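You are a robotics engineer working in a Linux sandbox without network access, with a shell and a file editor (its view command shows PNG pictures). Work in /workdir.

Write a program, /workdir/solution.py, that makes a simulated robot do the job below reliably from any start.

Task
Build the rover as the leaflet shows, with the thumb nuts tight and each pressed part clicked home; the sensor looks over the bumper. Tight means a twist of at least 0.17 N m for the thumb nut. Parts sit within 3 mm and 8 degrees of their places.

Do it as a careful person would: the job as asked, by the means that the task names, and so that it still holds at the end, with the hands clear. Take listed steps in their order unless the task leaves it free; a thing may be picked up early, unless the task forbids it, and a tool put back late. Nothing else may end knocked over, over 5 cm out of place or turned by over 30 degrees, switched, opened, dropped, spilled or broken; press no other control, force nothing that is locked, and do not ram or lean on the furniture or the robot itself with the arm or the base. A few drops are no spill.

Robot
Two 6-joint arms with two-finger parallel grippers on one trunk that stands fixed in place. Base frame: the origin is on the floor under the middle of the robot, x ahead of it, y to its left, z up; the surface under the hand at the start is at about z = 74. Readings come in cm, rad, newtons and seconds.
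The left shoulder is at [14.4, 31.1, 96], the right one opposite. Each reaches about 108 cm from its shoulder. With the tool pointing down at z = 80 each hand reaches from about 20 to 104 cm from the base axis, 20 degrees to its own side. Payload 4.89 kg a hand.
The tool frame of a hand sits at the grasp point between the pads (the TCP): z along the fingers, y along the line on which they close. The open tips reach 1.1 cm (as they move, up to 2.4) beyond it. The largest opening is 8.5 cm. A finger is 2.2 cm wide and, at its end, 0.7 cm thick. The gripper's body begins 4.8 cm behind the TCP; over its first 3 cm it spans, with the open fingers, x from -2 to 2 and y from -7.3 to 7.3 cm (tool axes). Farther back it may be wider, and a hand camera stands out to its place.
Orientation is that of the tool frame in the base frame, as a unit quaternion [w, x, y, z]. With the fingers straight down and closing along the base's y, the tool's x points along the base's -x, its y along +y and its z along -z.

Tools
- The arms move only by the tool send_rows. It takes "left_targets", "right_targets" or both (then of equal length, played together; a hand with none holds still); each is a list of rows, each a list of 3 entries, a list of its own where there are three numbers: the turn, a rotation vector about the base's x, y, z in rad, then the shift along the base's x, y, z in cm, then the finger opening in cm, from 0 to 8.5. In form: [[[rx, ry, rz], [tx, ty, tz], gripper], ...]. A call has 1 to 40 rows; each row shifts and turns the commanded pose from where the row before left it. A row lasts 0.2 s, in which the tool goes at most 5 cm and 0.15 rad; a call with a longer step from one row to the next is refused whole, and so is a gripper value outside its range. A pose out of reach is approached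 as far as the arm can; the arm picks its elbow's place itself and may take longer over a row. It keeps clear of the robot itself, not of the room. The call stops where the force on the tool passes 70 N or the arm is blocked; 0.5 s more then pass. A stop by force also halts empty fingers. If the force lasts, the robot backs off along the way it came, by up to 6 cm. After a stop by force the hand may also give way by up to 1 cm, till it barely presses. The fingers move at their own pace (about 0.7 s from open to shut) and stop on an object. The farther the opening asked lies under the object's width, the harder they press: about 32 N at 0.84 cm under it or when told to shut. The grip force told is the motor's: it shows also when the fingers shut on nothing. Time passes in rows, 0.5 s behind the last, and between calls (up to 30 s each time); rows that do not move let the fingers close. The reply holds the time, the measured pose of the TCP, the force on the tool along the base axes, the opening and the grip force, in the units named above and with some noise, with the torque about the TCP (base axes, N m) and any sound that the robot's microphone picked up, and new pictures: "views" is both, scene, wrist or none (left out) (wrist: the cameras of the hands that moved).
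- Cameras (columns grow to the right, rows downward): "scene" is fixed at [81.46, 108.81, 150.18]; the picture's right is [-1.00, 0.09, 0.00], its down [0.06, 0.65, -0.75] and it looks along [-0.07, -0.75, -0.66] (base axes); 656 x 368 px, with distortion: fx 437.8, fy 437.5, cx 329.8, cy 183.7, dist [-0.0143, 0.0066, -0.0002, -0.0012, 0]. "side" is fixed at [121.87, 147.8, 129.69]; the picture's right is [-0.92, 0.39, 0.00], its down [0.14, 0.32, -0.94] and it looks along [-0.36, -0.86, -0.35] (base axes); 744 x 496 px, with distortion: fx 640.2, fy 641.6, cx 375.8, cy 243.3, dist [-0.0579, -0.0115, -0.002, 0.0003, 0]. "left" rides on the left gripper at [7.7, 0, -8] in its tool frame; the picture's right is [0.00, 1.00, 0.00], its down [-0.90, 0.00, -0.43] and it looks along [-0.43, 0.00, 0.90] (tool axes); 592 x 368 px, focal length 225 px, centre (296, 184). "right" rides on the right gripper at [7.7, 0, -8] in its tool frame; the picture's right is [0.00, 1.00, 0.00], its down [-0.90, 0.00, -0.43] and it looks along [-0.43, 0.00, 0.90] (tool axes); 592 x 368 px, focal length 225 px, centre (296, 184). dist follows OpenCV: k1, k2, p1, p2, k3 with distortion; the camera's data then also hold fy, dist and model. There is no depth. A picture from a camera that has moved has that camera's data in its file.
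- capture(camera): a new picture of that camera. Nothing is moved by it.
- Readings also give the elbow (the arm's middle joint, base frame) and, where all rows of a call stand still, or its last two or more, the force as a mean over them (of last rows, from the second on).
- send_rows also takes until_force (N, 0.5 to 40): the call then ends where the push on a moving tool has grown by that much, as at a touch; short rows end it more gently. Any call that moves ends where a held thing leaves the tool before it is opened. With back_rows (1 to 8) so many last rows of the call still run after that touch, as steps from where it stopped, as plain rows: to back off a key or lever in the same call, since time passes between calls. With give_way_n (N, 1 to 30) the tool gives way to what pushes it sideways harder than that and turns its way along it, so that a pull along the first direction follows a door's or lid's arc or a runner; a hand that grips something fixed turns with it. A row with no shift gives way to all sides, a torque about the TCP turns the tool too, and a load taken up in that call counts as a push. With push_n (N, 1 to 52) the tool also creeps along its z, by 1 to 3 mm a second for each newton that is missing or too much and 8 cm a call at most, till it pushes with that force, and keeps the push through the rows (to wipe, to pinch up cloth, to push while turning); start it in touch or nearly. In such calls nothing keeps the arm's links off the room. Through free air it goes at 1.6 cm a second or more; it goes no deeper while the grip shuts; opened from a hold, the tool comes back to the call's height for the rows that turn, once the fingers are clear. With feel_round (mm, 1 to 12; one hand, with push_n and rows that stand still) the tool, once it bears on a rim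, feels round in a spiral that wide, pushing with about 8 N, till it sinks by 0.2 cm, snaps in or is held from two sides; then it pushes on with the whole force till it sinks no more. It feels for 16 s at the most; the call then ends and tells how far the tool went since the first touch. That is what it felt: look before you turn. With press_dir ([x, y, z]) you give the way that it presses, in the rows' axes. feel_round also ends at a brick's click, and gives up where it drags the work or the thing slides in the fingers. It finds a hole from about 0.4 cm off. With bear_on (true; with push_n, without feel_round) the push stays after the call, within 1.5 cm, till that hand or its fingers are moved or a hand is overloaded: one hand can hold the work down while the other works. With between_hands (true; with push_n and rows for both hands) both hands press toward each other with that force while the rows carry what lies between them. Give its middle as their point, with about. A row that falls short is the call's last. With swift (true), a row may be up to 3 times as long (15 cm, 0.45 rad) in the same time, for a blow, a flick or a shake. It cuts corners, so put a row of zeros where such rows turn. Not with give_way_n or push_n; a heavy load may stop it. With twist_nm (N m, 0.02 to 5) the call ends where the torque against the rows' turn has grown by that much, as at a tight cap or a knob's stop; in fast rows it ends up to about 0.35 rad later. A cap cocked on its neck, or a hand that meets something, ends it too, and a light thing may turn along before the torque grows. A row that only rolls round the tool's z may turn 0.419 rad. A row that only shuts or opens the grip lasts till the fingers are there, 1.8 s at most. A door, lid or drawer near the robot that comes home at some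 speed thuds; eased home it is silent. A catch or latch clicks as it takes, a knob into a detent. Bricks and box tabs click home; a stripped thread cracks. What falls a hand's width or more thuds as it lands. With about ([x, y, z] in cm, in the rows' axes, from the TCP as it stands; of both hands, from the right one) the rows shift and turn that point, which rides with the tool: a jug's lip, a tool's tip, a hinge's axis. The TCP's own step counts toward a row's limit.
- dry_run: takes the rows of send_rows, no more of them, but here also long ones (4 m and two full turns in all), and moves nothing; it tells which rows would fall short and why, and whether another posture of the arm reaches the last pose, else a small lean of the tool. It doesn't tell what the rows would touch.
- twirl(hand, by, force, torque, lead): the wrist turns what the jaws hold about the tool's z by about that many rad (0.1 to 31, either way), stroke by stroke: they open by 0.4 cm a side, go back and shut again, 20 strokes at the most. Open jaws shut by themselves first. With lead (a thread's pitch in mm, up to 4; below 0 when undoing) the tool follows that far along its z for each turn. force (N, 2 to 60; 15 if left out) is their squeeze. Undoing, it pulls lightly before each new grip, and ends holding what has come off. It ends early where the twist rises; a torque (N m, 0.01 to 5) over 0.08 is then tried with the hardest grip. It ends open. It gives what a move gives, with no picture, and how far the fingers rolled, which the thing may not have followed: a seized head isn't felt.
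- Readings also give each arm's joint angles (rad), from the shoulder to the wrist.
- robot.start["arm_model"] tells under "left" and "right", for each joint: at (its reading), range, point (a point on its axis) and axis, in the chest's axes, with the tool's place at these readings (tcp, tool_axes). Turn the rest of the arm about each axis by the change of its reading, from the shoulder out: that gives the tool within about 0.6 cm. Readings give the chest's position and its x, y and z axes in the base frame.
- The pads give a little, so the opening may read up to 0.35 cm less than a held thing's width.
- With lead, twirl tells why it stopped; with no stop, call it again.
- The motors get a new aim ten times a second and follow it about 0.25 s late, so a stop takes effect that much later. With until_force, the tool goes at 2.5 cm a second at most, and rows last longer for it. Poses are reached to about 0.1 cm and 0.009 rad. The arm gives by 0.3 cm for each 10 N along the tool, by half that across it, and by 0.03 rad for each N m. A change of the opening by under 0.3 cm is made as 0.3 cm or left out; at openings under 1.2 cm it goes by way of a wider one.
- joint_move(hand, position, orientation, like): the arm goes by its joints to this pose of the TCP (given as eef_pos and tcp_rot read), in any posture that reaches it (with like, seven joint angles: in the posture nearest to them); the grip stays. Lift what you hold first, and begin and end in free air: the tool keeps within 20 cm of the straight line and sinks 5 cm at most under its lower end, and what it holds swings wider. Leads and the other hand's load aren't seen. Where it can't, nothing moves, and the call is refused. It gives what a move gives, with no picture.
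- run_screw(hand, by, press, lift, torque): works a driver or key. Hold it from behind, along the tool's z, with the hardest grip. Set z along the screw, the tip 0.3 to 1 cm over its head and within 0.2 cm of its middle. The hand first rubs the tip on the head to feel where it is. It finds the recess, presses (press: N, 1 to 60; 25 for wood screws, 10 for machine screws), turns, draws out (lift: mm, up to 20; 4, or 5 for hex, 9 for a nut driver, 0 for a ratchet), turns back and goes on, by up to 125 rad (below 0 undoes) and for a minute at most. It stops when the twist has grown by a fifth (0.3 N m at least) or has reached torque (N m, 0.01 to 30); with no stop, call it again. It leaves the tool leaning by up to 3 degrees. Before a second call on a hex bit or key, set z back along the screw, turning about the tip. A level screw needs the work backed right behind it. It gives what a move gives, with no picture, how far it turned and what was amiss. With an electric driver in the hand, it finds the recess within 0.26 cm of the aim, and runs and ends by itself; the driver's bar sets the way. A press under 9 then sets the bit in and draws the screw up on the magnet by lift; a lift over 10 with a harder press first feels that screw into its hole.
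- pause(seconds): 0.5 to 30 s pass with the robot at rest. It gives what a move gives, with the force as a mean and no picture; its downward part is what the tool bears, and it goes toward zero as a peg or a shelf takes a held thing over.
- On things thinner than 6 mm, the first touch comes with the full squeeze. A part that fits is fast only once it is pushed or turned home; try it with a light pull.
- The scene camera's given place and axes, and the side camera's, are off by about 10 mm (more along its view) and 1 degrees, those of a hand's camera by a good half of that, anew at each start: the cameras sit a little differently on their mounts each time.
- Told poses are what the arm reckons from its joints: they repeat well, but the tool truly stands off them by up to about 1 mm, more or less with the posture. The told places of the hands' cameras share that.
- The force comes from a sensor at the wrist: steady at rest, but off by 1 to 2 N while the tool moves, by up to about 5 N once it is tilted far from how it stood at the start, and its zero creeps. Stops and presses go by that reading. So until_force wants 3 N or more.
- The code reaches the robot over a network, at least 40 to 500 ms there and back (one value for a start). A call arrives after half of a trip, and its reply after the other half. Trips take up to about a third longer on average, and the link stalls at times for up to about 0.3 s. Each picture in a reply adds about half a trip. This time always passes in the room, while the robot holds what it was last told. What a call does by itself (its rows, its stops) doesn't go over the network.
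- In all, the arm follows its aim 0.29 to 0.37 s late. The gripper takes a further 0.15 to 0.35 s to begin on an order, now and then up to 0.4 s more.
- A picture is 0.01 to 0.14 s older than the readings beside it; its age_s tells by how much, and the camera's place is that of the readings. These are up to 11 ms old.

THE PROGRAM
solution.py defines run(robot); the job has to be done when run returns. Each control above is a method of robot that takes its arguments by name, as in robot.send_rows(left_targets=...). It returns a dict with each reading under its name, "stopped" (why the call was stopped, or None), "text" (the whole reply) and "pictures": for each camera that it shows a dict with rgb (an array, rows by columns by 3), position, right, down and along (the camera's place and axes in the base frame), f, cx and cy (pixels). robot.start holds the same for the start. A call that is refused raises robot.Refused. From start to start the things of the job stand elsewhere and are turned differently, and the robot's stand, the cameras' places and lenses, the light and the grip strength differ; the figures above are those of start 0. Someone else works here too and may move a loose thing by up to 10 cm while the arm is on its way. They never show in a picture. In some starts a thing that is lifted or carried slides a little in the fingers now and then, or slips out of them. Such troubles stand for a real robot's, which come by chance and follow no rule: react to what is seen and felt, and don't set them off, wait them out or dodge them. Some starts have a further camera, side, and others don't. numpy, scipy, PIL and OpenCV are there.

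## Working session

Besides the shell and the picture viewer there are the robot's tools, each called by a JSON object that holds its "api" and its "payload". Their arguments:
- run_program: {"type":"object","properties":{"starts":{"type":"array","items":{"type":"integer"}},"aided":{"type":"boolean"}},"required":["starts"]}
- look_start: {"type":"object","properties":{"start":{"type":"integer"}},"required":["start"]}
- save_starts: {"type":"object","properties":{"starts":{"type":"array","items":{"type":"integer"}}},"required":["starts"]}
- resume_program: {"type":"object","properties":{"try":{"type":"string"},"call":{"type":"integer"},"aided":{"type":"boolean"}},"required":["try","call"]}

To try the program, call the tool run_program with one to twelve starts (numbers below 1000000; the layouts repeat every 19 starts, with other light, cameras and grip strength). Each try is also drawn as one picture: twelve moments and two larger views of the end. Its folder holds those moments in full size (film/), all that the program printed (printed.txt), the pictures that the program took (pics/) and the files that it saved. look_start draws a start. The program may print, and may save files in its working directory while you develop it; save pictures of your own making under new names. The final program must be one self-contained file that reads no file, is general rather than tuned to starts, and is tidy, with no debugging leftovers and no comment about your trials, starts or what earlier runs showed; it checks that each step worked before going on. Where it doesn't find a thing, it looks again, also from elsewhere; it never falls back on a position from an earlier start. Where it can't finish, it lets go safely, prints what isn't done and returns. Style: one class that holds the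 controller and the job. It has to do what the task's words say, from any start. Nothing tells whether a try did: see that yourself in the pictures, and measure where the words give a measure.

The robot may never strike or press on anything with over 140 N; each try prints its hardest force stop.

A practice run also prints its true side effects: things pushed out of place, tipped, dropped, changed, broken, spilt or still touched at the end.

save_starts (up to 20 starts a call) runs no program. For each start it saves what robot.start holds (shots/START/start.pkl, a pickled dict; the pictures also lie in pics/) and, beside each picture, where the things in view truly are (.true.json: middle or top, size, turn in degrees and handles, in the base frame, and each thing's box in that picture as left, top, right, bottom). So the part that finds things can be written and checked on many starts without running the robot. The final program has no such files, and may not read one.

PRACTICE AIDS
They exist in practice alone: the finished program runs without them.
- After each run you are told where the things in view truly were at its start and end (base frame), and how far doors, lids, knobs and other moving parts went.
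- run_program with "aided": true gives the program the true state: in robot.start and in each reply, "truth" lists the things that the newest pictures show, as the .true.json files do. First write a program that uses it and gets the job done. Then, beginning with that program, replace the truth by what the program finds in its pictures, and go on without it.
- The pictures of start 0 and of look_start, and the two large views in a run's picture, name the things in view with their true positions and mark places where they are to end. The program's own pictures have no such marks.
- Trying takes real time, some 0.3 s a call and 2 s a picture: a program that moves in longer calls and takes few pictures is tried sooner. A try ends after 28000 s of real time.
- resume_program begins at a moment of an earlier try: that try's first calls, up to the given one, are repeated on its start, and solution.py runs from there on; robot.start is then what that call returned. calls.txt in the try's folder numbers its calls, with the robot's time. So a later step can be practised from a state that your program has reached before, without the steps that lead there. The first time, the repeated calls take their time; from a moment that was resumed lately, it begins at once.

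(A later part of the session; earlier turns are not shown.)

```bash
cd /workdir; for f in runs/019*/log.txt; do echo $f; grep -h -E '^== (00|end|drop)|PRINT|TIGHTEN|LOST|STRAY|RESULT|FINGERT|False' $f | cut -c1-160; done
```

```text
runs/019_start19/log.txt
== 00_motor after call 20 cpu 27 wall 82
 track False sup0.12 d [ 0.07 -0.05 -0.  ] r[ 0.  -0.  -0.4] 
 track False sup0.20 d [ 0.02 -0.14  0.  ] r[-0.  -0.  -0.2] 
 track False sup0.19 d [ 0.06  0.16 -0.  ] r[ 0.  -0.  -0.1] 
 track False sup0.19 d [ 0.03 -0.13  0.  ] r[-0.  -0.  -0.2] 
 PRINT Setback: the motor could not be lined up.
 track False sup0.22 d [ 0.13 -0.09  0.  ] r[ 0.  -0.   0.2] 
 track False sup0.27 d [ 0.01 -0.01  0.  ] r[ 0.   0.  -0.3] 
 SITS motor False sup0.27 d [ 0.01 -0.01  0.  ] r[ 0.   0.  -0.3] fast False
 LOST motor [82.94 46.57 74.  ]
 STRAY motor near [82.92 46.57 75.  ] views3 [82.79 46.53 75.2 ] up1.00 low-0.00 like0.78
 track False sup0.19 d [ 0.07 -0.13  0.  ] r[-0.  -0.  -0.2] 
 track False sup0.19 d [0.   0.18 0.  ] r[ 0.  -0.  -0.1] 
 track False sup0.19 d [ 0.04 -0.13 -0.  ] r[-0.  -0.  -0.2] 
 track False sup0.19 d [ 0.03 -0.13  0.  ] r[-0.   0.  -0.1] 
 PRINT Setback: the motor could not be lined up.
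 track False sup0.22 d [ 0.11 -0.1   0.  ] r[ 0.  -0.   0.3] 
 track False sup0.28 d [-0.01 -0.07  0.  ] r[ 0.   0.  -0.3] 
 SITS motor False sup0.28 d [-0.01 -0.07  0.  ] r[ 0.   0.  -0.3] fast False
 LOST motor [82.94 46.61 74.  ]
 STRAY motor near [82.92 46.61 75.  ] views3 [82.79 46.58 75.2 ] up1.00 low-0.00 like0.78
 track False sup0.19 d [ 0.08 -0.12 -0.  ] r[-0.  -0.  -0.2] 
 track False sup0.19 d [ 0.02 -0.1   0.  ] r[-0.  -0.  -0.2] 
 track False sup0.19 d [ 0.05 -0.12  0.  ] r[-0.  -0.  -0.2] 
 track False sup0.19 d [ 0.06 -0.12  0.  ] r[-0.  -0.  -0.2] 
 PRINT Setback: the motor could not be lined up.
 track False sup0.22 d [ 0.12 -0.09  0.  ] r[ 0.  -0.   0.2] 
 track False sup0.28 d [ 0.   -0.01  0.  ] r[ 0.   0.  -0.3] 
 SITS motor False sup0.28 d [ 0.   -0.01  0.  ] r[ 0.   0.  -0.3] fast False
 LOST motor [85.97 43.57 74.  ]
 STRAY motor near [85.95 43.57 75.  ] views3 [85.83 43.49 75.2 ] up1.00 low-0.00 like0.79
 track False sup0.20 d [ 0.05 -0.12 -0.  ] r[-0.  -0.  -0.3] 
 track False sup0.19 d [ 0.04 -0.11 -0.  ] r[-0.  -0.  -0.1] 
 track False sup0.19 d [ 0.03 -0.13  0.  ] r[-0.  -0.  -0.1] 
 track False sup0.19 d [0.01 0.19 0.  ] r[ 0.  -0.  -0.2] 
 PRINT Setback: the motor could not be lined up.
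 track False sup0.21 d [ 0.09 -0.11  0.  ] r[ 0.  -0.   0.4] 
 track False sup0.27 d [-0.01  0.02  0.  ] r[ 0.   0.  -0.2] 
 SITS motor False sup0.27 d [-0.01  0.02  0.  ] r[ 0.   0.  -0.2] fast False
 LOST motor [82.96 43.59 74.  ]
 STRAY motor near [82.94 43.59 75.  ] views3 [82.83 43.52 75.2 ] up1.00 low-0.00 like0.75
 track False sup0.18 d [0.05 0.18 0.  ] r[ 0.  -0.  -0.2] 
 track False sup0.20 d [ 0.02 -0.12  0.  ] r[-0.   0.  -0.1] 
 track False sup0.20 d [ 0.02 -0.11  0.  ] r[-0.  -0.  -0.2] 
 track False sup0.20 d [ 0.02 -0.12  0.  ] r[-0.   0.  -0.1] 
 PRINT Setback: the motor could not be lined up.
 PRINT Stopped, as the motor could not be fitted. Not done: motor, motor, clip, clip, wheel, wheel, bumper, battery, spacer, spacer, spacer, deck, nut, nut, nut
== end after call 259 cpu 80 wall 524
runs/019_start24/log.txt
== 00_motor after call 18 cpu 24 wall 74
 track False sup0.18 d [ 0.09  0.02 -0.  ] r[ 0. -0.  0.] 
 track False sup0.20 d [ 0.14 -0.09  0.  ] r[ 0. -0. -0.] 
 track False sup0.19 d [ 0.13 -0.09  0.  ] r[ 0. -0. -0.] 
 track False sup0.18 d [ 0.15 -0.05 -0.  ] r[ 0. -0.  0.] 
 PRINT Setback: the motor could not be lined up.
 LOST motor [85.98 16.41 74.  ]
 STRAY motor near [85.95 16.41 75.  ] views3 [85.91 16.4  75.2 ] up1.00 low-0.00 like0.82
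 LOST spacer [56.87 27.82 74.  ]
 LOST spacer [63.49 35.45 74.  ]
 STRAY spacer near [56.87 27.82 75.  ] views3 [56.91 27.84 75.8 ] up1.00 low0.00 like0.87
 STRAY spacer near [63.49 35.45 75.  ] views3 [63.52 35.45 75.8 ] up1.00 low0.00 like0.85
 track False sup0.19 d [ 0.19 -0.13 -0.  ] r[ 0. -0. -0.] 
 track False sup0.17 d [ 0.13 -0.05 -0.  ] r[ 0.  -0.   0.3] 
 track False sup0.18 d [ 0.12 -0.07 -0.  ] r[-0.  -0.   0.2] 
 track False sup0.18 d [ 0.15 -0.08 -0.  ] r[ 0.  -0.   0.2] 
 PRINT Setback: the motor could not be lined up.
 LOST motor [86.08 16.37 74.  ]
 STRAY motor near [86.06 16.37 75.  ] views3 [85.96 16.4  75.2 ] up1.00 low-0.00 like0.80
 LOST spacer [56.91 27.84 74.  ]
 LOST spacer [63.52 35.45 74.  ]
 STRAY spacer near [56.91 27.84 75.  ] views3 [56.91 27.85 75.8 ] up1.00 low-0.00 like0.87
 STRAY spacer near [63.52 35.45 75.  ] views3 [63.52 35.45 75.8 ] up1.00 low0.00 like0.88
 track False sup0.19 d [ 0.17 -0.1  -0.  ] r[ 0. -0.  0.] 
 track False sup0.18 d [ 0.13 -0.07 -0.  ] r[ 0.  -0.   0.2] 
 track False sup0.18 d [ 0.15 -0.09  0.  ] r[-0.  -0.   0.2] 
 track False sup0.17 d [ 0.11 -0.02 -0.  ] r[ 0.  -0.   0.1] 
 PRINT Setback: the motor could not be lined up.
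 LOST motor [86.12 16.37 74.  ]
 STRAY motor near [86.09 16.37 75.  ] views3 [85.97 16.32 75.2 ] up1.00 low-0.00 like0.80
 LOST spacer [63.52 35.45 74.  ]
 STRAY spacer near [63.52 35.45 75.  ] views3 [63.52 35.45 75.8 ] up1.00 low0.00 like0.89
 track False sup0.19 d [ 0.17 -0.13 -0.  ] r[ 0. -0.  0.] 
 track False sup0.19 d [ 0.14 -0.08  0.  ] r[ 0.  -0.   0.1] 
 track False sup0.18 d [ 0.13 -0.04 -0.  ] r[ 0. -0. -0.] 
 track False sup0.18 d [ 0.15 -0.04 -0.  ] r[ 0. -0. -0.] 
 PRINT Setback: the motor could not be lined up.
 LOST motor [85.98 16.43 74.  ]
 STRAY motor near [85.96 16.43 75.  ] views3 [85.86 16.44 75.2 ] up1.00 low-0.00 like0.80
 LOST spacer [63.52 35.45 74.  ]
 STRAY spacer near [63.52 35.45 75.  ] views3 [63.52 35.46 75.8 ] up1.00 low-0.00 like0.89
 track False sup0.19 d [ 0.17 -0.13 -0.  ] r[-0. -0.  0.] 
 track False sup0.19 d [ 0.15 -0.07 -0.  ] r[ 0. -0. -0.] 
 track False sup0.19 d [ 0.12 -0.09  0.  ] r[ 0. -0. -0.] 
 track False sup0.18 d [ 0.12 -0.09  0.  ] r[ 0.  -0.   0.1] 
 PRINT Setback: the motor could not be lined up.
 PRINT Stopped, as the motor could not be fitted. Not done: motor, motor, clip, clip, wheel, wheel, bumper, battery, spacer, spacer, spacer, deck, nut, nut, nut
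== end after call 288 cpu 114 wall 638
runs/019_start26/log.txt
runs/019_start28/log.txt
== 00_motor after call 20 cpu 24 wall 75
 LOST clip [94.87 48.07 74.  ]
 LOST wheel [109.09  50.72  77.62]
 STRAY clip near [94.87 48.07 75.  ] views3 [94.9  48.1  75.55] up1.00 low-0.00 like0.88
 STRAY wheel near [109.09  50.71  75.  ] views3 [109.09  50.7   77.63] up1.00 low0.83 like0.90
 track False sup0.20 d [ 0.08  0.08 -0.  ] r[ 0.  -0.   0.3] 
 track False sup0.21 d [ 0.16 -0.06 -0.  ] r[-0.  -0.   0.3] 
 track False sup0.20 d [ 0.12 -0.01 -0.  ] r[-0.  -0.   0.2] 
 track False sup0.21 d [ 0.14 -0.08 -0.  ] r[-0.  -0.   0.4] 
 PRINT Setback: the motor could not be lined up.
 LOST motor [77.04 40.52 74.  ]
 STRAY motor near [77.02 40.52 75.  ] views3 [76.95 40.56 75.2 ] up1.00 low-0.00 like0.87
 track False sup0.21 d [ 0.14 -0.1  -0.  ] r[-0.  -0.   0.5] 
 track False sup0.20 d [ 0.14 -0.03 -0.  ] r[ 0.  -0.   0.2] 
 track False sup0.20 d [ 0.12  0.02 -0.  ] r[ 0.  -0.   0.3] 
 track False sup0.20 d [ 0.13 -0.   -0.  ] r[ 0.  -0.   0.3] 
 PRINT Setback: the motor could not be lined up.
 LOST motor [77.03 40.43 74.  ]
 STRAY motor near [77.01 40.42 75.  ] views3 [76.93 40.46 75.2 ] up1.00 low-0.00 like0.86
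 track False sup0.23 d [ 0.17 -0.08 -0.  ] r[-0.  -0.   0.1] 
 track False sup0.20 d [ 0.17 -0.01 -0.  ] r[ 0.  -0.   0.2] 
 track False sup0.21 d [ 0.15  0.02 -0.  ] r[ 0.  -0.   0.3] 
 track False sup0.20 d [ 0.15 -0.05 -0.  ] r[ 0.  -0.   0.3] 
 PRINT Setback: the motor could not be lined up.
 LOST motor [76.99 40.45 74.  ]
 STRAY motor near [76.97 40.45 75.  ] views3 [76.9  40.51 75.2 ] up1.00 low-0.00 like0.85
 track False sup0.21 d [ 0.15 -0.06 -0.  ] r[-0.  -0.   0.3] 
 track False sup0.20 d [ 0.14 -0.14 -0.  ] r[-0.  -0.   0.4] 
 track False sup0.20 d [ 0.15 -0.05 -0.  ] r[ 0.  -0.   0.3] 
 track False sup0.20 d [ 0.15 -0.05 -0.  ] r[-0.  -0.   0.3] 
 PRINT Setback: the motor could not be lined up.
 LOST motor [76.91 40.53 74.  ]
 STRAY motor near [76.88 40.53 75.  ] views3 [76.82 40.55 75.2 ] up1.00 low-0.00 like0.85
 track False sup0.21 d [ 0.16 -0.1  -0.  ] r[-0.  -0.   0.3] 
 track False sup0.20 d [ 0.11 -0.01 -0.  ] r[ 0.  -0.   0.3] 
 track False sup0.19 d [ 0.12  0.01 -0.  ] r[ 0.  -0.   0.2] 
 track False sup0.19 d [ 0.11  0.03 -0.  ] r[ 0.  -0.   0.2] 
 PRINT Setback: the motor could not be lined up.
 PRINT Stopped, as the motor could not be fitted. Not done: motor, motor, clip, clip, wheel, wheel, bumper, battery, spacer, spacer, spacer, deck, nut, nut, nut
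== end after call 275 cpu 124 wall 587
runs/019_start35/log.txt
== 00_motor after call 20 cpu 27 wall 86
 track False sup0.09 d [ 0.1  -0.06 -0.  ] r[-0.  -0.  -0.4] 
 track False sup0.16 d [ 0.23 -0.04  0.  ] r[ 0.  -0.   0.1] 
 PRINT Setback: the motor slipped out of the fingers.
 track False sup0.29 d [-0.04  0.45 -0.  ] r[ 0. -0. -0.] 
 track False sup0.23 d [ 0.02 -0.   -0.  ] r[-0.  -0.  -0.1] {'search': True}
 track False sup0.22 d [ 0.28  0.23 -0.  ] r[ 0.  -0.  -0.6] 
 track False sup0.22 d [ 0.2   0.41 -0.  ] r[ 0.   0.  -0.2] 
 SITS motor False sup0.22 d [ 0.2   0.41 -0.  ] r[ 0.   0.  -0.2] fast False
 LOST motor [85.62 30.95 84.43]
 STRAY motor near [85.62 30.95 75.  ] views3 [85.11 31.82 77.38] up0.79 low1.38 like0.79
 track False sup0.14 d [ 0.25 -0.16  0.  ] r[-0.  -0.   0.5] 
 track False sup0.16 d [ 0.15 -0.03 -0.  ] r[ 0.  -0.   0.1] 
 track False sup0.15 d [ 0.17 -0.05  0.  ] r[ 0.  -0.   0.1] 
 track False sup0.14 d [ 0.11 -0.05  0.  ] r[ 0. -0. -0.] 
 PRINT Setback: the motor could not be lined up.
 LOST motor [86.08 13.35 74.  ]
 STRAY motor near [86.06 13.35 75.  ] views3 [86.01 13.31 75.2 ] up1.00 low-0.00 like0.77
 LOST spacer [66.19 36.21 74.  ]
 STRAY spacer near [66.19 36.21 75.  ] views3 [66.22 36.19 75.8 ] up1.00 low-0.00 like0.85
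 track False sup0.14 d [ 0.09 -0.13  0.  ] r[-0.  -0.   0.1] 
 track False sup0.16 d [ 0.12 -0.04  0.  ] r[ 0.  -0.  -0.2] 
 track False sup0.15 d [ 0.08 -0.05  0.  ] r[ 0.  -0.  -0.2] 
 track False sup0.15 d [ 0.1  -0.02 -0.  ] r[ 0.  -0.  -0.2] 
 PRINT Setback: the motor slipped out of the fingers.
 track False sup0.28 d [ 0.08  0.45 -0.  ] r[ 0. -0.  0.] 
 track False sup0.28 d [ 0.08  0.45 -0.  ] r[ 0. -0.  0.] {'search': True}
 track False sup0.27 d [-0.1   0.18 -0.  ] r[ 0. -0.  0.] 
 track False sup0.27 d [-0.1   0.18 -0.  ] r[ 0. -0.  0.] {'search': True}
 LOST motor [84.07 29.05 88.21]
 STRAY motor near [84.09 29.06 75.  ] views3 [84.24 29.07 77.99] up1.00 low2.79 like0.83
 track False sup0.14 d [ 0.16 -0.11  0.  ] r[ 0.  -0.   0.4] 
 track False sup0.16 d [ 0.11 -0.04 -0.  ] r[ 0.  -0.  -0.1] 
 track False sup0.14 d [ 0.08 -0.09  0.  ] r[-0.  -0.   0.2] 
 track False sup0.15 d [ 0.11 -0.08  0.  ] r[ 0.  -0.  -0.2] 
 PRINT Setback: the motor could not be lined up.
 track False sup0.28 d [-0.21  0.48 -0.  ] r[0.  0.  1.7] 
 track False sup0.28 d [-0.21  0.48 -0.  ] r[0.  0.  1.7] {'search': True}
 LOST motor [85.99 13.3  74.  ]
 STRAY motor near [85.97 13.3  75.  ] views3 [85.94 13.31 75.2 ] up1.00 low-0.00 like0.79
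 LOST spacer [66.22 36.19 74.  ]
 STRAY spacer near [66.22 36.19 75.  ] views3 [66.21 36.2  75.8 ] up1.00 low-0.00 like0.86
 track False sup0.14 d [ 0.24 -0.16  0.  ] r[-0.  -0.   0.5] 
 track False sup0.15 d [ 0.13 -0.02 -0.  ] r[ 0.  -0.  -0.1] 
 track False sup0.15 d [ 0.08 -0.03  0.  ] r[ 0.  -0.  -0.2] 
 track False sup0.15 d [ 0.1  -0.04  0.  ] r[ 0.  -0.  -0.2] 
 PRINT Setback: the motor could not be lined up.
 PRINT Stopped, as the motor could not be fitted. Not done: motor, motor, clip, clip, wheel, wheel, bumper, battery, spacer, spacer, spacer, deck, nut, nut, nut
== end after call 259 cpu 107 wall 583
runs/019_start37/log.txt
== drop_beacon1 after call 18 cpu 24 wall 77
 LOST beacon [37.87  3.27 80.13]
 STRAY beacon near [37.98  4.73 75.  ] views3 [37.59 -4.87 75.65] up1.00 low-0.00 like0.90
 RESULT beacon [37.59 -4.87 74.  ] 1.0
== drop_sensor1 after call 36 cpu 32 wall 112
 LOST sensor [49.79 -2.96 79.91]
 STRAY sensor near [49.79 -1.82 75.  ] views3 [49.82 -5.82 75.1 ] up0.03 low0.00 like0.75
 LOST sensor [55.93  1.44 74.  ]
 STRAY sensor near [55.8   1.22 75.  ] views3 [55.88  1.19 75.4 ] up1.00 low-0.00 like0.73
 RESULT sensor [56.   1.4 74. ] 1.0
== drop_clip1 after call 74 cpu 55 wall 197
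 LOST clip [81.88 47.38 79.83]
 STRAY clip near [80.81 48.25 75.  ] views3 [77.21 50.92 75.21] up-0.19 low-0.00 like0.51
 shows clip False sup0.29 d [ 0.02 -0.02  0.12] r[ 0.3  0.  -0.1]
 LOST clip [75.93 51.74 75.5 ]
 STRAY clip near [77.21 50.92 75.  ] views3 None
 PRINT clip trouble the clip was not found again
== drop_controller1 after call 116 cpu 84 wall 297
 LOST controller [43.69  6.3  80.01]
 STRAY controller near [43.65  7.23 75.  ] views3 [44.05 -0.59 75.04] up1.00 low-0.00 like0.95
 RESULT controller [44.05 -0.59 74.  ] 1.0
== drop_nut1 after call 133 cpu 96 wall 335
 LOST nut [49.33 12.29 79.92]
 STRAY nut near [49.22 12.81 75.  ] views3 [49.84  4.86 74.84] up0.98 low-0.00 like0.82
 LOST nut [58.85  7.27 74.  ]
 STRAY nut near [58.85  7.27 75.  ] views3 [58.65  7.45 74.77] up0.99 low-0.00 like0.84
 RESULT nut [58.72  7.41 74.18] 0.99
== drop_motor1 after call 172 cpu 111 wall 414
 LOST motor [49.35 12.16 80.48]
 STRAY motor near [49.14 13.19 75.  ] views3 [51.75  9.85 75.2 ] up1.00 low-0.00 like0.76
 RESULT motor [51.76  9.87 74.  ] 1.0
== drop_battery1 after call 191 cpu 118 wall 455
 LOST battery [70.32  3.5  80.58]
 STRAY battery near [70.03  4.54 75.  ] views3 [71.62  1.97 75.18] up-1.00 low-0.00 like0.75
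 shows battery False sup0.26 d [-0.22 -0.06 -0.  ] r[ 0.   0.  -1.7]
 LOST battery [71.65  1.96 76.28]
 STRAY battery near [71.62  1.97 75.  ] views3 [71.62  1.96 75.27] up-1.00 low-0.00 like0.73
 shows battery False sup0.20 d [-0.24 -0.1   0.  ] r[ 0.1 -0.2 -2.9]
 LOST battery [71.58  2.04 76.37]
 STRAY battery near [71.62  1.96 75.  ] views3 [71.59  1.97 75.31] up-0.99 low-0.00 like0.72
 shows battery False sup0.21 d [-0.29 -0.11  0.01] r[ 0.  -0.3 -2.4]
 LOST battery [71.53  2.08 76.41]
 STRAY battery near [71.59  1.97 75.  ] views3 [71.61  1.99 75.34] up-0.99 low-0.00 like0.72
 shows battery False sup0.20 d [ 0.32  0.12 -0.  ] r[-0.1  0.3 -3.3]
 RESULT battery [71.57  2.09 76.44] -0.99
== drop_bumper1 after call 239 cpu 196 wall 648
 LOST battery [71.57  2.09 76.44]
 STRAY battery near [71.61  1.99 75.  ] views3 [71.62  1.94 75.3 ] up-1.00 low-0.00 like0.73
```

```bash
cd /workdir && wc -l src/*.py && cat src/a_geo.py src/b_parts.py
```

```text
  182 src/a_geo.py
  163 src/b_parts.py
  466 src/c_vision.py
  212 src/d_arm.py
  610 src/f_job.py
 1633 total
"""Builds the practice rover with the left hand, step by step as its leaflet shows.

Lengths are in cm and angles in rad. Poses are 4 x 4 transforms in the robot's base frame.
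Each part is a union of coloured convex solids. That model is matched to the pictures of the
hand camera, first by its colours and then by its edges, and it also serves to plan grips.
"""
from functools import lru_cache
from itertools import product
from types import SimpleNamespace as Record

import cv2
import numpy as np
from numpy.linalg import inv as inverse
from scipy.spatial.transform import Rotation

X, Y, Z = np.eye(3)
TURN = 2 * np.pi
TABLE_HEIGHT = 74.0


# ------------------------------------------------------------------------------------ frames

def unit(vector):
    return np.asarray(vector, float) / np.linalg.norm(vector)


def frame(shift=(0, 0, 0), turn=(0, 0, 0)):
    """Transform from a shift and a rotation vector."""
    pose = np.eye(4)
    pose[:3, :3] = Rotation.from_rotvec(np.asarray(turn, float)).as_matrix()
    pose[:3, 3] = shift
    return pose


def upright(x, y, z, yaw=0.0):
    return frame((x, y, z), yaw * Z)


def apply(pose, points):
    return np.asarray(points, float) @ pose[:3, :3].T + pose[:3, 3]


def shifted(pose, shift):
    result = pose.copy()
    result[:3, 3] += shift
    return result


def turn_of(pose):
    return Rotation.from_matrix(pose[:3, :3]).as_rotvec()


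def turn_between(a, b):
    """The shortest rotation vector that takes direction a to direction b."""
    axis = np.cross(a, b)
    sine = np.linalg.norm(axis)
    return axis * np.arctan2(sine, np.dot(a, b)) / max(sine, 1e-9)


def distance(a, b):
    return float(np.linalg.norm(a[:3, 3] - b[:3, 3]))


def heading(vector):
    return float(np.arctan2(vector[1], vector[0]))


def along(angle):
    return np.array([np.cos(angle), np.sin(angle), 0.0])


def wrap(angle, period=TURN):
    return (angle + period / 2) % period - period / 2


# ------------------------------------------------------------------------------------ shapes

def outline(width, depth, radius):
    """Corners of a rectangle with rounded corners."""
    points = []
    for k, (sx, sy) in enumerate(((1, 1), (-1, 1), (-1, -1), (1, -1))):
        for a in (k + np.linspace(0, 1, 5 if radius else 1)) * TURN / 4:
            points.append((sx * (width / 2 - radius) + radius * np.cos(a),
                           sy * (depth / 2 - radius) + radius * np.sin(a)))
    return np.array(points)


def span(limits):
    return (-limits, limits) if np.isscalar(limits) else limits


def block(colour, x, y, z, radius=0.0, bevel=0.0):
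    """Box within the limits (one number means plus and minus), with round corners and a bevel."""
    x, y, z = span(x), span(y), span(z)
    rings = []
    for height, inset in [(z[0], 0), (z[1] - bevel, 0)] + [(z[1], bevel)] * (bevel > 0):
        ring = outline(np.ptp(x) - 2 * inset, np.ptp(y) - 2 * inset, radius and radius - inset)
        rings.append(np.c_[ring + [np.mean(x), np.mean(y)], np.full(len(ring), height)])
    return colour, np.array(rings)


def turned(colour, profile, at=(0, 0, 0), axis=2, sides=20):
    """Solid of revolution from (height, radius) pairs along one of the axes."""
    a = np.arange(sides) * TURN / sides
    rings = np.array([np.c_[r * np.cos(a), r * np.sin(a), np.full(sides, h)] for h, r in profile])
    return colour, np.roll(rings, axis + 1, axis=2) + at


def peg(colour, x, y, z, radius, bevel=0.1):
    profile = [(z[0], radius), (z[1] - bevel, radius), (z[1], radius - bevel)]
    return turned(colour, profile, (x, y, 0), sides=12)


def spot(colour, x, y, z, radius):
    return turned(colour, [(z - 0.004, radius), (z + 0.004, radius)], (x, y, 0), sides=16)


def moved(pose, solid):
    return solid[0], apply(pose, solid[1])


def make_shape(*solids):
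    """Planes (for rays and distances) and edges (for fitting) of a union of convex solids."""
    planes, ends, faces, owner, first = [], [], [], [], [0]
    for index, (_, rings) in enumerate(solids):
        m, n, _ = rings.shape
        after = np.roll(rings, -1, axis=1)
        caps = [np.cross(rings[i] - rings[i, 0], after[i] - rings[i, 0]).sum(0) for i in (0, -1)]
        normal = np.vstack([np.cross(after[1:] - rings[:-1], rings[1:] - after[:-1]).reshape(-1, 3), caps])
        point = np.vstack([rings[:-1].reshape(-1, 3), rings[0, 0], rings[-1, 0]])
        normal /= np.linalg.norm(normal, axis=1, keepdims=True)
        normal *= np.sign((normal * (point - rings.mean((0, 1)))).sum(1))[:, None]
        side = first[-1] + np.arange((m - 1) * n).reshape(m - 1, n)
        stack = np.vstack([np.full(n, side.max() + 1), side, np.full(n, side.max() + 2)])
        planes.append(np.c_[normal, (normal * point).sum(1)])
        ends += [np.stack([rings, after], 2).reshape(-1, 2, 3),
                 np.stack([rings[:-1], rings[1:]], 2).reshape(-1, 2, 3)]
        faces += [np.c_[stack[:-1].ravel(), stack[1:].ravel()],
                  np.c_[side.ravel(), np.roll(side, 1, axis=1).ravel()]]
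        owner += [index] * ((2 * m - 1) * n)
        first.append(first[-1] + len(normal))
    planes, ends, faces = np.vstack(planes), np.vstack(ends), np.vstack(faces)
    middles = np.array([rings.mean((0, 1)) for _, rings in solids])
    radii = [np.linalg.norm(rings - middle, axis=2).max() for (_, rings), middle in zip(solids, middles)]
    low, high = ends.min((0, 1)), ends.max((0, 1))
    return Record(rings=[rings for _, rings in solids], planes=planes, first=first, ends=ends, faces=faces,
                  owner=np.array(owner), sharp=np.prod(planes[faces, :3], axis=1).sum(1) < 0.5,
                  colours=np.array([colour for colour, _ in solids]), middles=middles, radii=np.array(radii),
                  corners=np.array(list(product(*zip(low, high)))), middle=(low + high) / 2,
                  radius=np.linalg.norm(high - low) / 2)


def cast(shape, origin, rays):
    """Distance, solid and plane of the first hit of each unit ray (inf, -1, -1 for a miss)."""
    depth = np.full(len(rays), np.inf)
    solid, plane = np.full((2, len(rays)), -1)
    toward = shape.middles - origin
    near = (toward ** 2).sum(1) - (rays @ toward.T) ** 2 < shape.radii ** 2
    room = shape.planes[:, 3] - shape.planes[:, :3] @ origin
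    for k in np.flatnonzero(near.any(0)):
        which, own = np.flatnonzero(near[:, k]), slice(*shape.first[k:k + 2])
        slope = rays[which] @ shape.planes[own, :3].T + 1e-12
        run = room[own] / slope
        entries = np.where(slope < 0, run, -np.inf)
        entry = entries.max(1)
        hit = (entry > 0) & (entry < np.where(slope > 0, run, np.inf).min(1)) & (entry < depth[which])
        which = which[hit]
        depth[which], solid[which], plane[which] = entry[hit], k, own.start + entries[hit].argmax(1)
    return depth, solid, plane


def room_around(thing, points, enough):
    """How far the nearest of the points keeps from the thing, up to the room that is enough."""
    shape = thing.shape
    points = apply(inverse(thing.pose), points)
    points = points[((points > shape.corners[0] - enough) & (points < shape.corners[-1] + enough)).all(1)]
    if not len(points):
        return enough
    outside = points @ shape.planes[:, :3].T - shape.planes[:, 3]
    return min(enough, np.maximum.reduceat(outside, shape.first[:-1], axis=1).min())


# ------------------------------------------------------------------------------------ the parts

BLUE, BLACK, GREY, YELLOW, ORANGE, RED, GREEN, PURPLE, TEAL, WOOD, BRASS, PAPER = range(12)
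SIDES = (-1, 1)
STUDS = ((-4.6, -4.6), (4.6, -4.6), (0.0, 8.2))
DECK_Y, DECK_RISER = 1.7, 1.6
RACK_SLOTS = ((-2.75, 0, 3.62), (2.75, 0, 3.62))


def chassis_solids():
    """The origin lies on the table under the axle; the front is toward -y."""
    yield block(GREY, 5.95, (-8.68, 9.37), (1.22, 1.5))
    yield block(BLACK, 5.7, 1.25, (1.5, 1.65))
    yield block(BLACK, 0.52, 1.63, (1.5, 2.85))
    for x, y in STUDS:
        yield peg(GREY, x, y, (1.5, 6.93), 0.23)
    for s in SIDES:
        yield peg(GREY, 3.0 * s, -7.5, (1.5, 2.68), 0.29)
        yield block(BLACK, (5.7 * s, 5.95 * s), 1.25, (1.5, 2.1))
        yield block(BLACK, 1.08, (1.27 * s, 1.63 * s), (1.5, 2.36))
        yield block(BLACK, (3.63 * s, 3.88 * s), (2.63, 6.79), (1.5, 2.28))
        for y in (2.63, 6.54):
            yield block(BLACK, (1.44 * s, 3.63 * s), (y, y + 0.25), (1.5, 2.28))
        for t in SIDES:
            yield block(BLACK, (3.43 * s, 5.65 * s), (1.27 * t, 1.64 * t), (1.5, 2.66))
            for x in (3.27, 5.49):
                yield block(BLACK, (x * s, (x + 0.26) * s), (1.64 * t, 2.13 * t), (1.5, 2.18))


def rack_solids():
    yield block(WOOD, 5.5, 4.0, (0, 0.6))
    for (x, _, _), s in product(RACK_SLOTS, SIDES):
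        yield block(WOOD, (x + s, x + 1.35 * s), 1.65, (0.6, 1.7))
        yield block(WOOD, (x - 1, x + 1), (1.85 * s, 2.2 * s), (0.6, 1.25))


def wheel_solids():
    """The axle runs along x, with the cap toward +x."""
    return [turned(colour, [(x0, r), (x1, r)], axis=0, sides=28) for colour, x0, x1, r in (
        (BLACK, -0.85, 0.85, 2.8), (GREY, -0.86, 0.86, 2.2), (ORANGE, 0.86, 0.88, 0.9), (BLACK, -0.87, -0.86, 0.26))]


SHAPES = {
    'chassis': make_shape(*chassis_solids()),
    'motor': make_shape(
        block(YELLOW, (-0.63, 1.52), 1.2, (0, 2.4)),
        *[turned(colour, [(x0, r), (x1, r)], 1.2 * Z, axis=0) for colour, x0, x1, r in (
            (BLACK, -3.4, -3.08, 1.18), (GREY, -3.08, -0.63, 1.2),
            (BRASS, 1.52, 2.17, 0.5), (GREY, 2.17, 3.35, 0.2))]),
    'clip': make_shape(
        block(ORANGE, 0.9, 2.09, (2.73, 3.1)),
        *[block(ORANGE, 0.9, (1.74 * s, 2.09 * s), (0, 2.73)) for s in SIDES]),
    'wheel': make_shape(*wheel_solids()),
    'rack': make_shape(*rack_solids()),
    'full rack': make_shape(
        *rack_solids(), *[moved(frame(slot), solid) for slot in RACK_SLOTS for solid in wheel_solids()[:2]]),
    'riser': make_shape(
        block(WOOD, 4.0, 6.0, (0, 0.5)), *[block(WOOD, 4.0, (3.6 * s, 4.8 * s), (0.5, DECK_RISER)) for s in SIDES]),
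    'bumper': make_shape(block(RED, 5.58, 1.1, (0, 2.2), 0.5)),
    'battery': make_shape(
        block(GREEN, 3.45, 1.67, (0, 2.2), 0.4, 0.2),
        block(GREY, 2.15, 1.17, (2.2, 2.204)),
        *[block(GREEN, (x - 0.33, x + 0.33), 0.67, (2.204, 2.208)) for x in (-1.05, 0, 1.05)]),
    'spacer': make_shape(turned(GREY, [(0, 0.8), (3.6, 0.8)]), *[spot(BLACK, 0, 0, z, 0.29) for z in (0, 3.6)]),
    'deck': make_shape(
        block(PURPLE, 5.8, 7.8, (0, 0.4), 0.8),
        block(BLACK, 2.0, (-0.3, 0.9), (0.4, 1.47), bevel=0.1),
        block(BLACK, 1.1, (-6.8, -6.2), (0.4, 1.25), bevel=0.1),
        peg(GREY, -4.2, 5.7, (0.4, 1.3), 0.6), peg(BRASS, 4.2, 5.7, (0.4, 1.33), 0.28),
        *[spot(BLACK, x, y - DECK_Y, 0.4, 0.32) for x, y in STUDS]),
    'nut': make_shape(turned(BRASS, [(0, 1.22), (1.2, 1.22)]), *[spot(BLACK, 0, 0, z, 0.25) for z in (0, 1.2)]),
    'sensor': make_shape(
        block(TEAL, 2.1, 0.8, (0, 2.8), 0.3),
        *[turned(colour, [(y0, r), (y1, r)], (1.15 * s, 0, 1.82), axis=1, sides=16) for s in SIDES
          for colour, y0, y1, r in ((GREY, -1.3, -0.8, 0.75), (BLACK, -1.305, -1.3, 0.59))]),
    'controller': make_shape(
        block(GREY, 2.8, 2.38, (0, 2.08), 0.27), block(BLACK, 2.18, (-0.19, 1.97), (2.08, 2.084)),
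        *[spot(colour, x, -1.31, 2.08, 0.37) for colour, x in ((GREEN, -1.4), (BLACK, 0), (RED, 1.4))]),
    'antenna': make_shape(
        turned(BRASS, [(0, 1.05), (1.04, 1.05)]),
        turned(BLACK, [(1.04, 0.72), (3.26, 0.72), (3.78, 0.43)], sides=16),
        turned(BLACK, [(3.78, 0.43), (7.47, 0.33), (7.6, 0.2)], sides=16)),
    'beacon': make_shape(
        turned(BLACK, [(0, 1.14), (1.0, 1.14)]),
        turned(ORANGE, [(1.0, 1.09), (2.33, 1.09), (3.07, 0.88), (3.3, 0.3)])),
    'leaflet': make_shape(moved(frame(0.55 * Z, -0.51 * X), block(PAPER, 21.0, (0, 1.0), (0, 29.7)))),
}
# The turns about their upright and about their x axis after which things look the same again.
YAW_PERIODS = {'chassis': TURN, 'deck': TURN, 'full rack': np.pi, 'bumper': np.pi, 'battery': np.pi, 'clip': np.pi,
               'controller': TURN, 'sensor': TURN, 'motor': TURN, 'wheel': TURN,
               'beacon': 0, 'antenna': 0, 'nut': 0, 'spacer': 0}
ROLL_PERIODS = {'wheel': 1e-6, 'motor': TURN / 4, 'nut': np.pi, 'spacer': np.pi}


def make_thing(kind, pose):
    return Record(kind=kind, shape=SHAPES[kind], pose=pose, lost=False)


def placed(thing, pose):
    """A trial copy of the thing at another pose."""
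    return Record(kind=thing.kind, shape=thing.shape, pose=pose)


def centre_of(thing):
    return apply(thing.pose, thing.shape.middle)


def above_table(thing):
    return (thing.shape.ends[:, 0] @ thing.pose[2, :3]).min() + thing.pose[2, 3] - TABLE_HEIGHT


def grounded(thing):
    return shifted(thing.pose, -above_table(thing) * Z)


def levelled(thing):
    """The thing's pose, tilted upright about its centre."""
    return frame(centre_of(thing), turn_between(thing.pose[:3, 2], Z)) @ frame(-centre_of(thing)) @ thing.pose


def righted(kind, pose, up):
    """Of the poses in which a part looks the same, the one whose top points most nearly up."""
    x, y, z = up @ pose[:3, :3]
    period, middle = ROLL_PERIODS.get(kind, TURN), SHAPES[kind].middle
    roll = np.arctan2(-y, z) - wrap(np.arctan2(-y, z), period)
    spin = np.arctan2(y, x) if YAW_PERIODS[kind] == 0 and abs(z) < 0.9 else 0.0
    return pose @ frame(middle, spin * Z) @ frame(turn=roll * X) @ frame(-middle)


def among(thing, things):
    return any(thing is other for other in things)


def joined(things):
    """The things as one body, in the frame of the first."""
    home = inverse(things[0].pose)
    solids = [moved(home @ thing.pose, solid)
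              for thing in things for solid in zip(thing.shape.colours, thing.shape.rings)]
    return Record(kind=things[0].kind, shape=make_shape(*solids), pose=things[0].pose)


def finger_tip(gap):
    """How far the finger tips reach beyond the TCP at this opening."""
    return np.sqrt(5.61 ** 2 - (gap / 2 - 0.6) ** 2) - 3.16


def finger_solids(gap):
    half, tip = gap / 2, finger_tip(gap)
    root = tip - 3.75
    for s in SIDES:
        yield block(BLACK, 1.1, (half * s, (half + 0.7) * s), (root, tip))
        yield block(BLACK, 0.75, ((half + 0.7) * s, (half + 1.25) * s), (root, tip - 0.8))
        yield BLACK, np.array([block(BLACK, x, (inner * s, outer * s), (z, z))[1][0] for x, inner, outer, z in (
            (1.75, half, half + 1.7, root), (1.75, half * 0.9, half + 3.2, root - 1.4))])
        yield BLACK, np.array([block(BLACK, x, (inner * s, outer * s), (z, z))[1][0] for x, inner, outer, z in (
            (1.9, half * 0.9, half + 3.2, root - 1.4), (1.9, 0.5, 6 + 0.16 * gap, -8.5))])


@lru_cache(maxsize=None)
def finger_shape(gap):
    return make_shape(*finger_solids(gap), block(BLACK, 2.0, 4.0, (-9.5, -4.8)))
```

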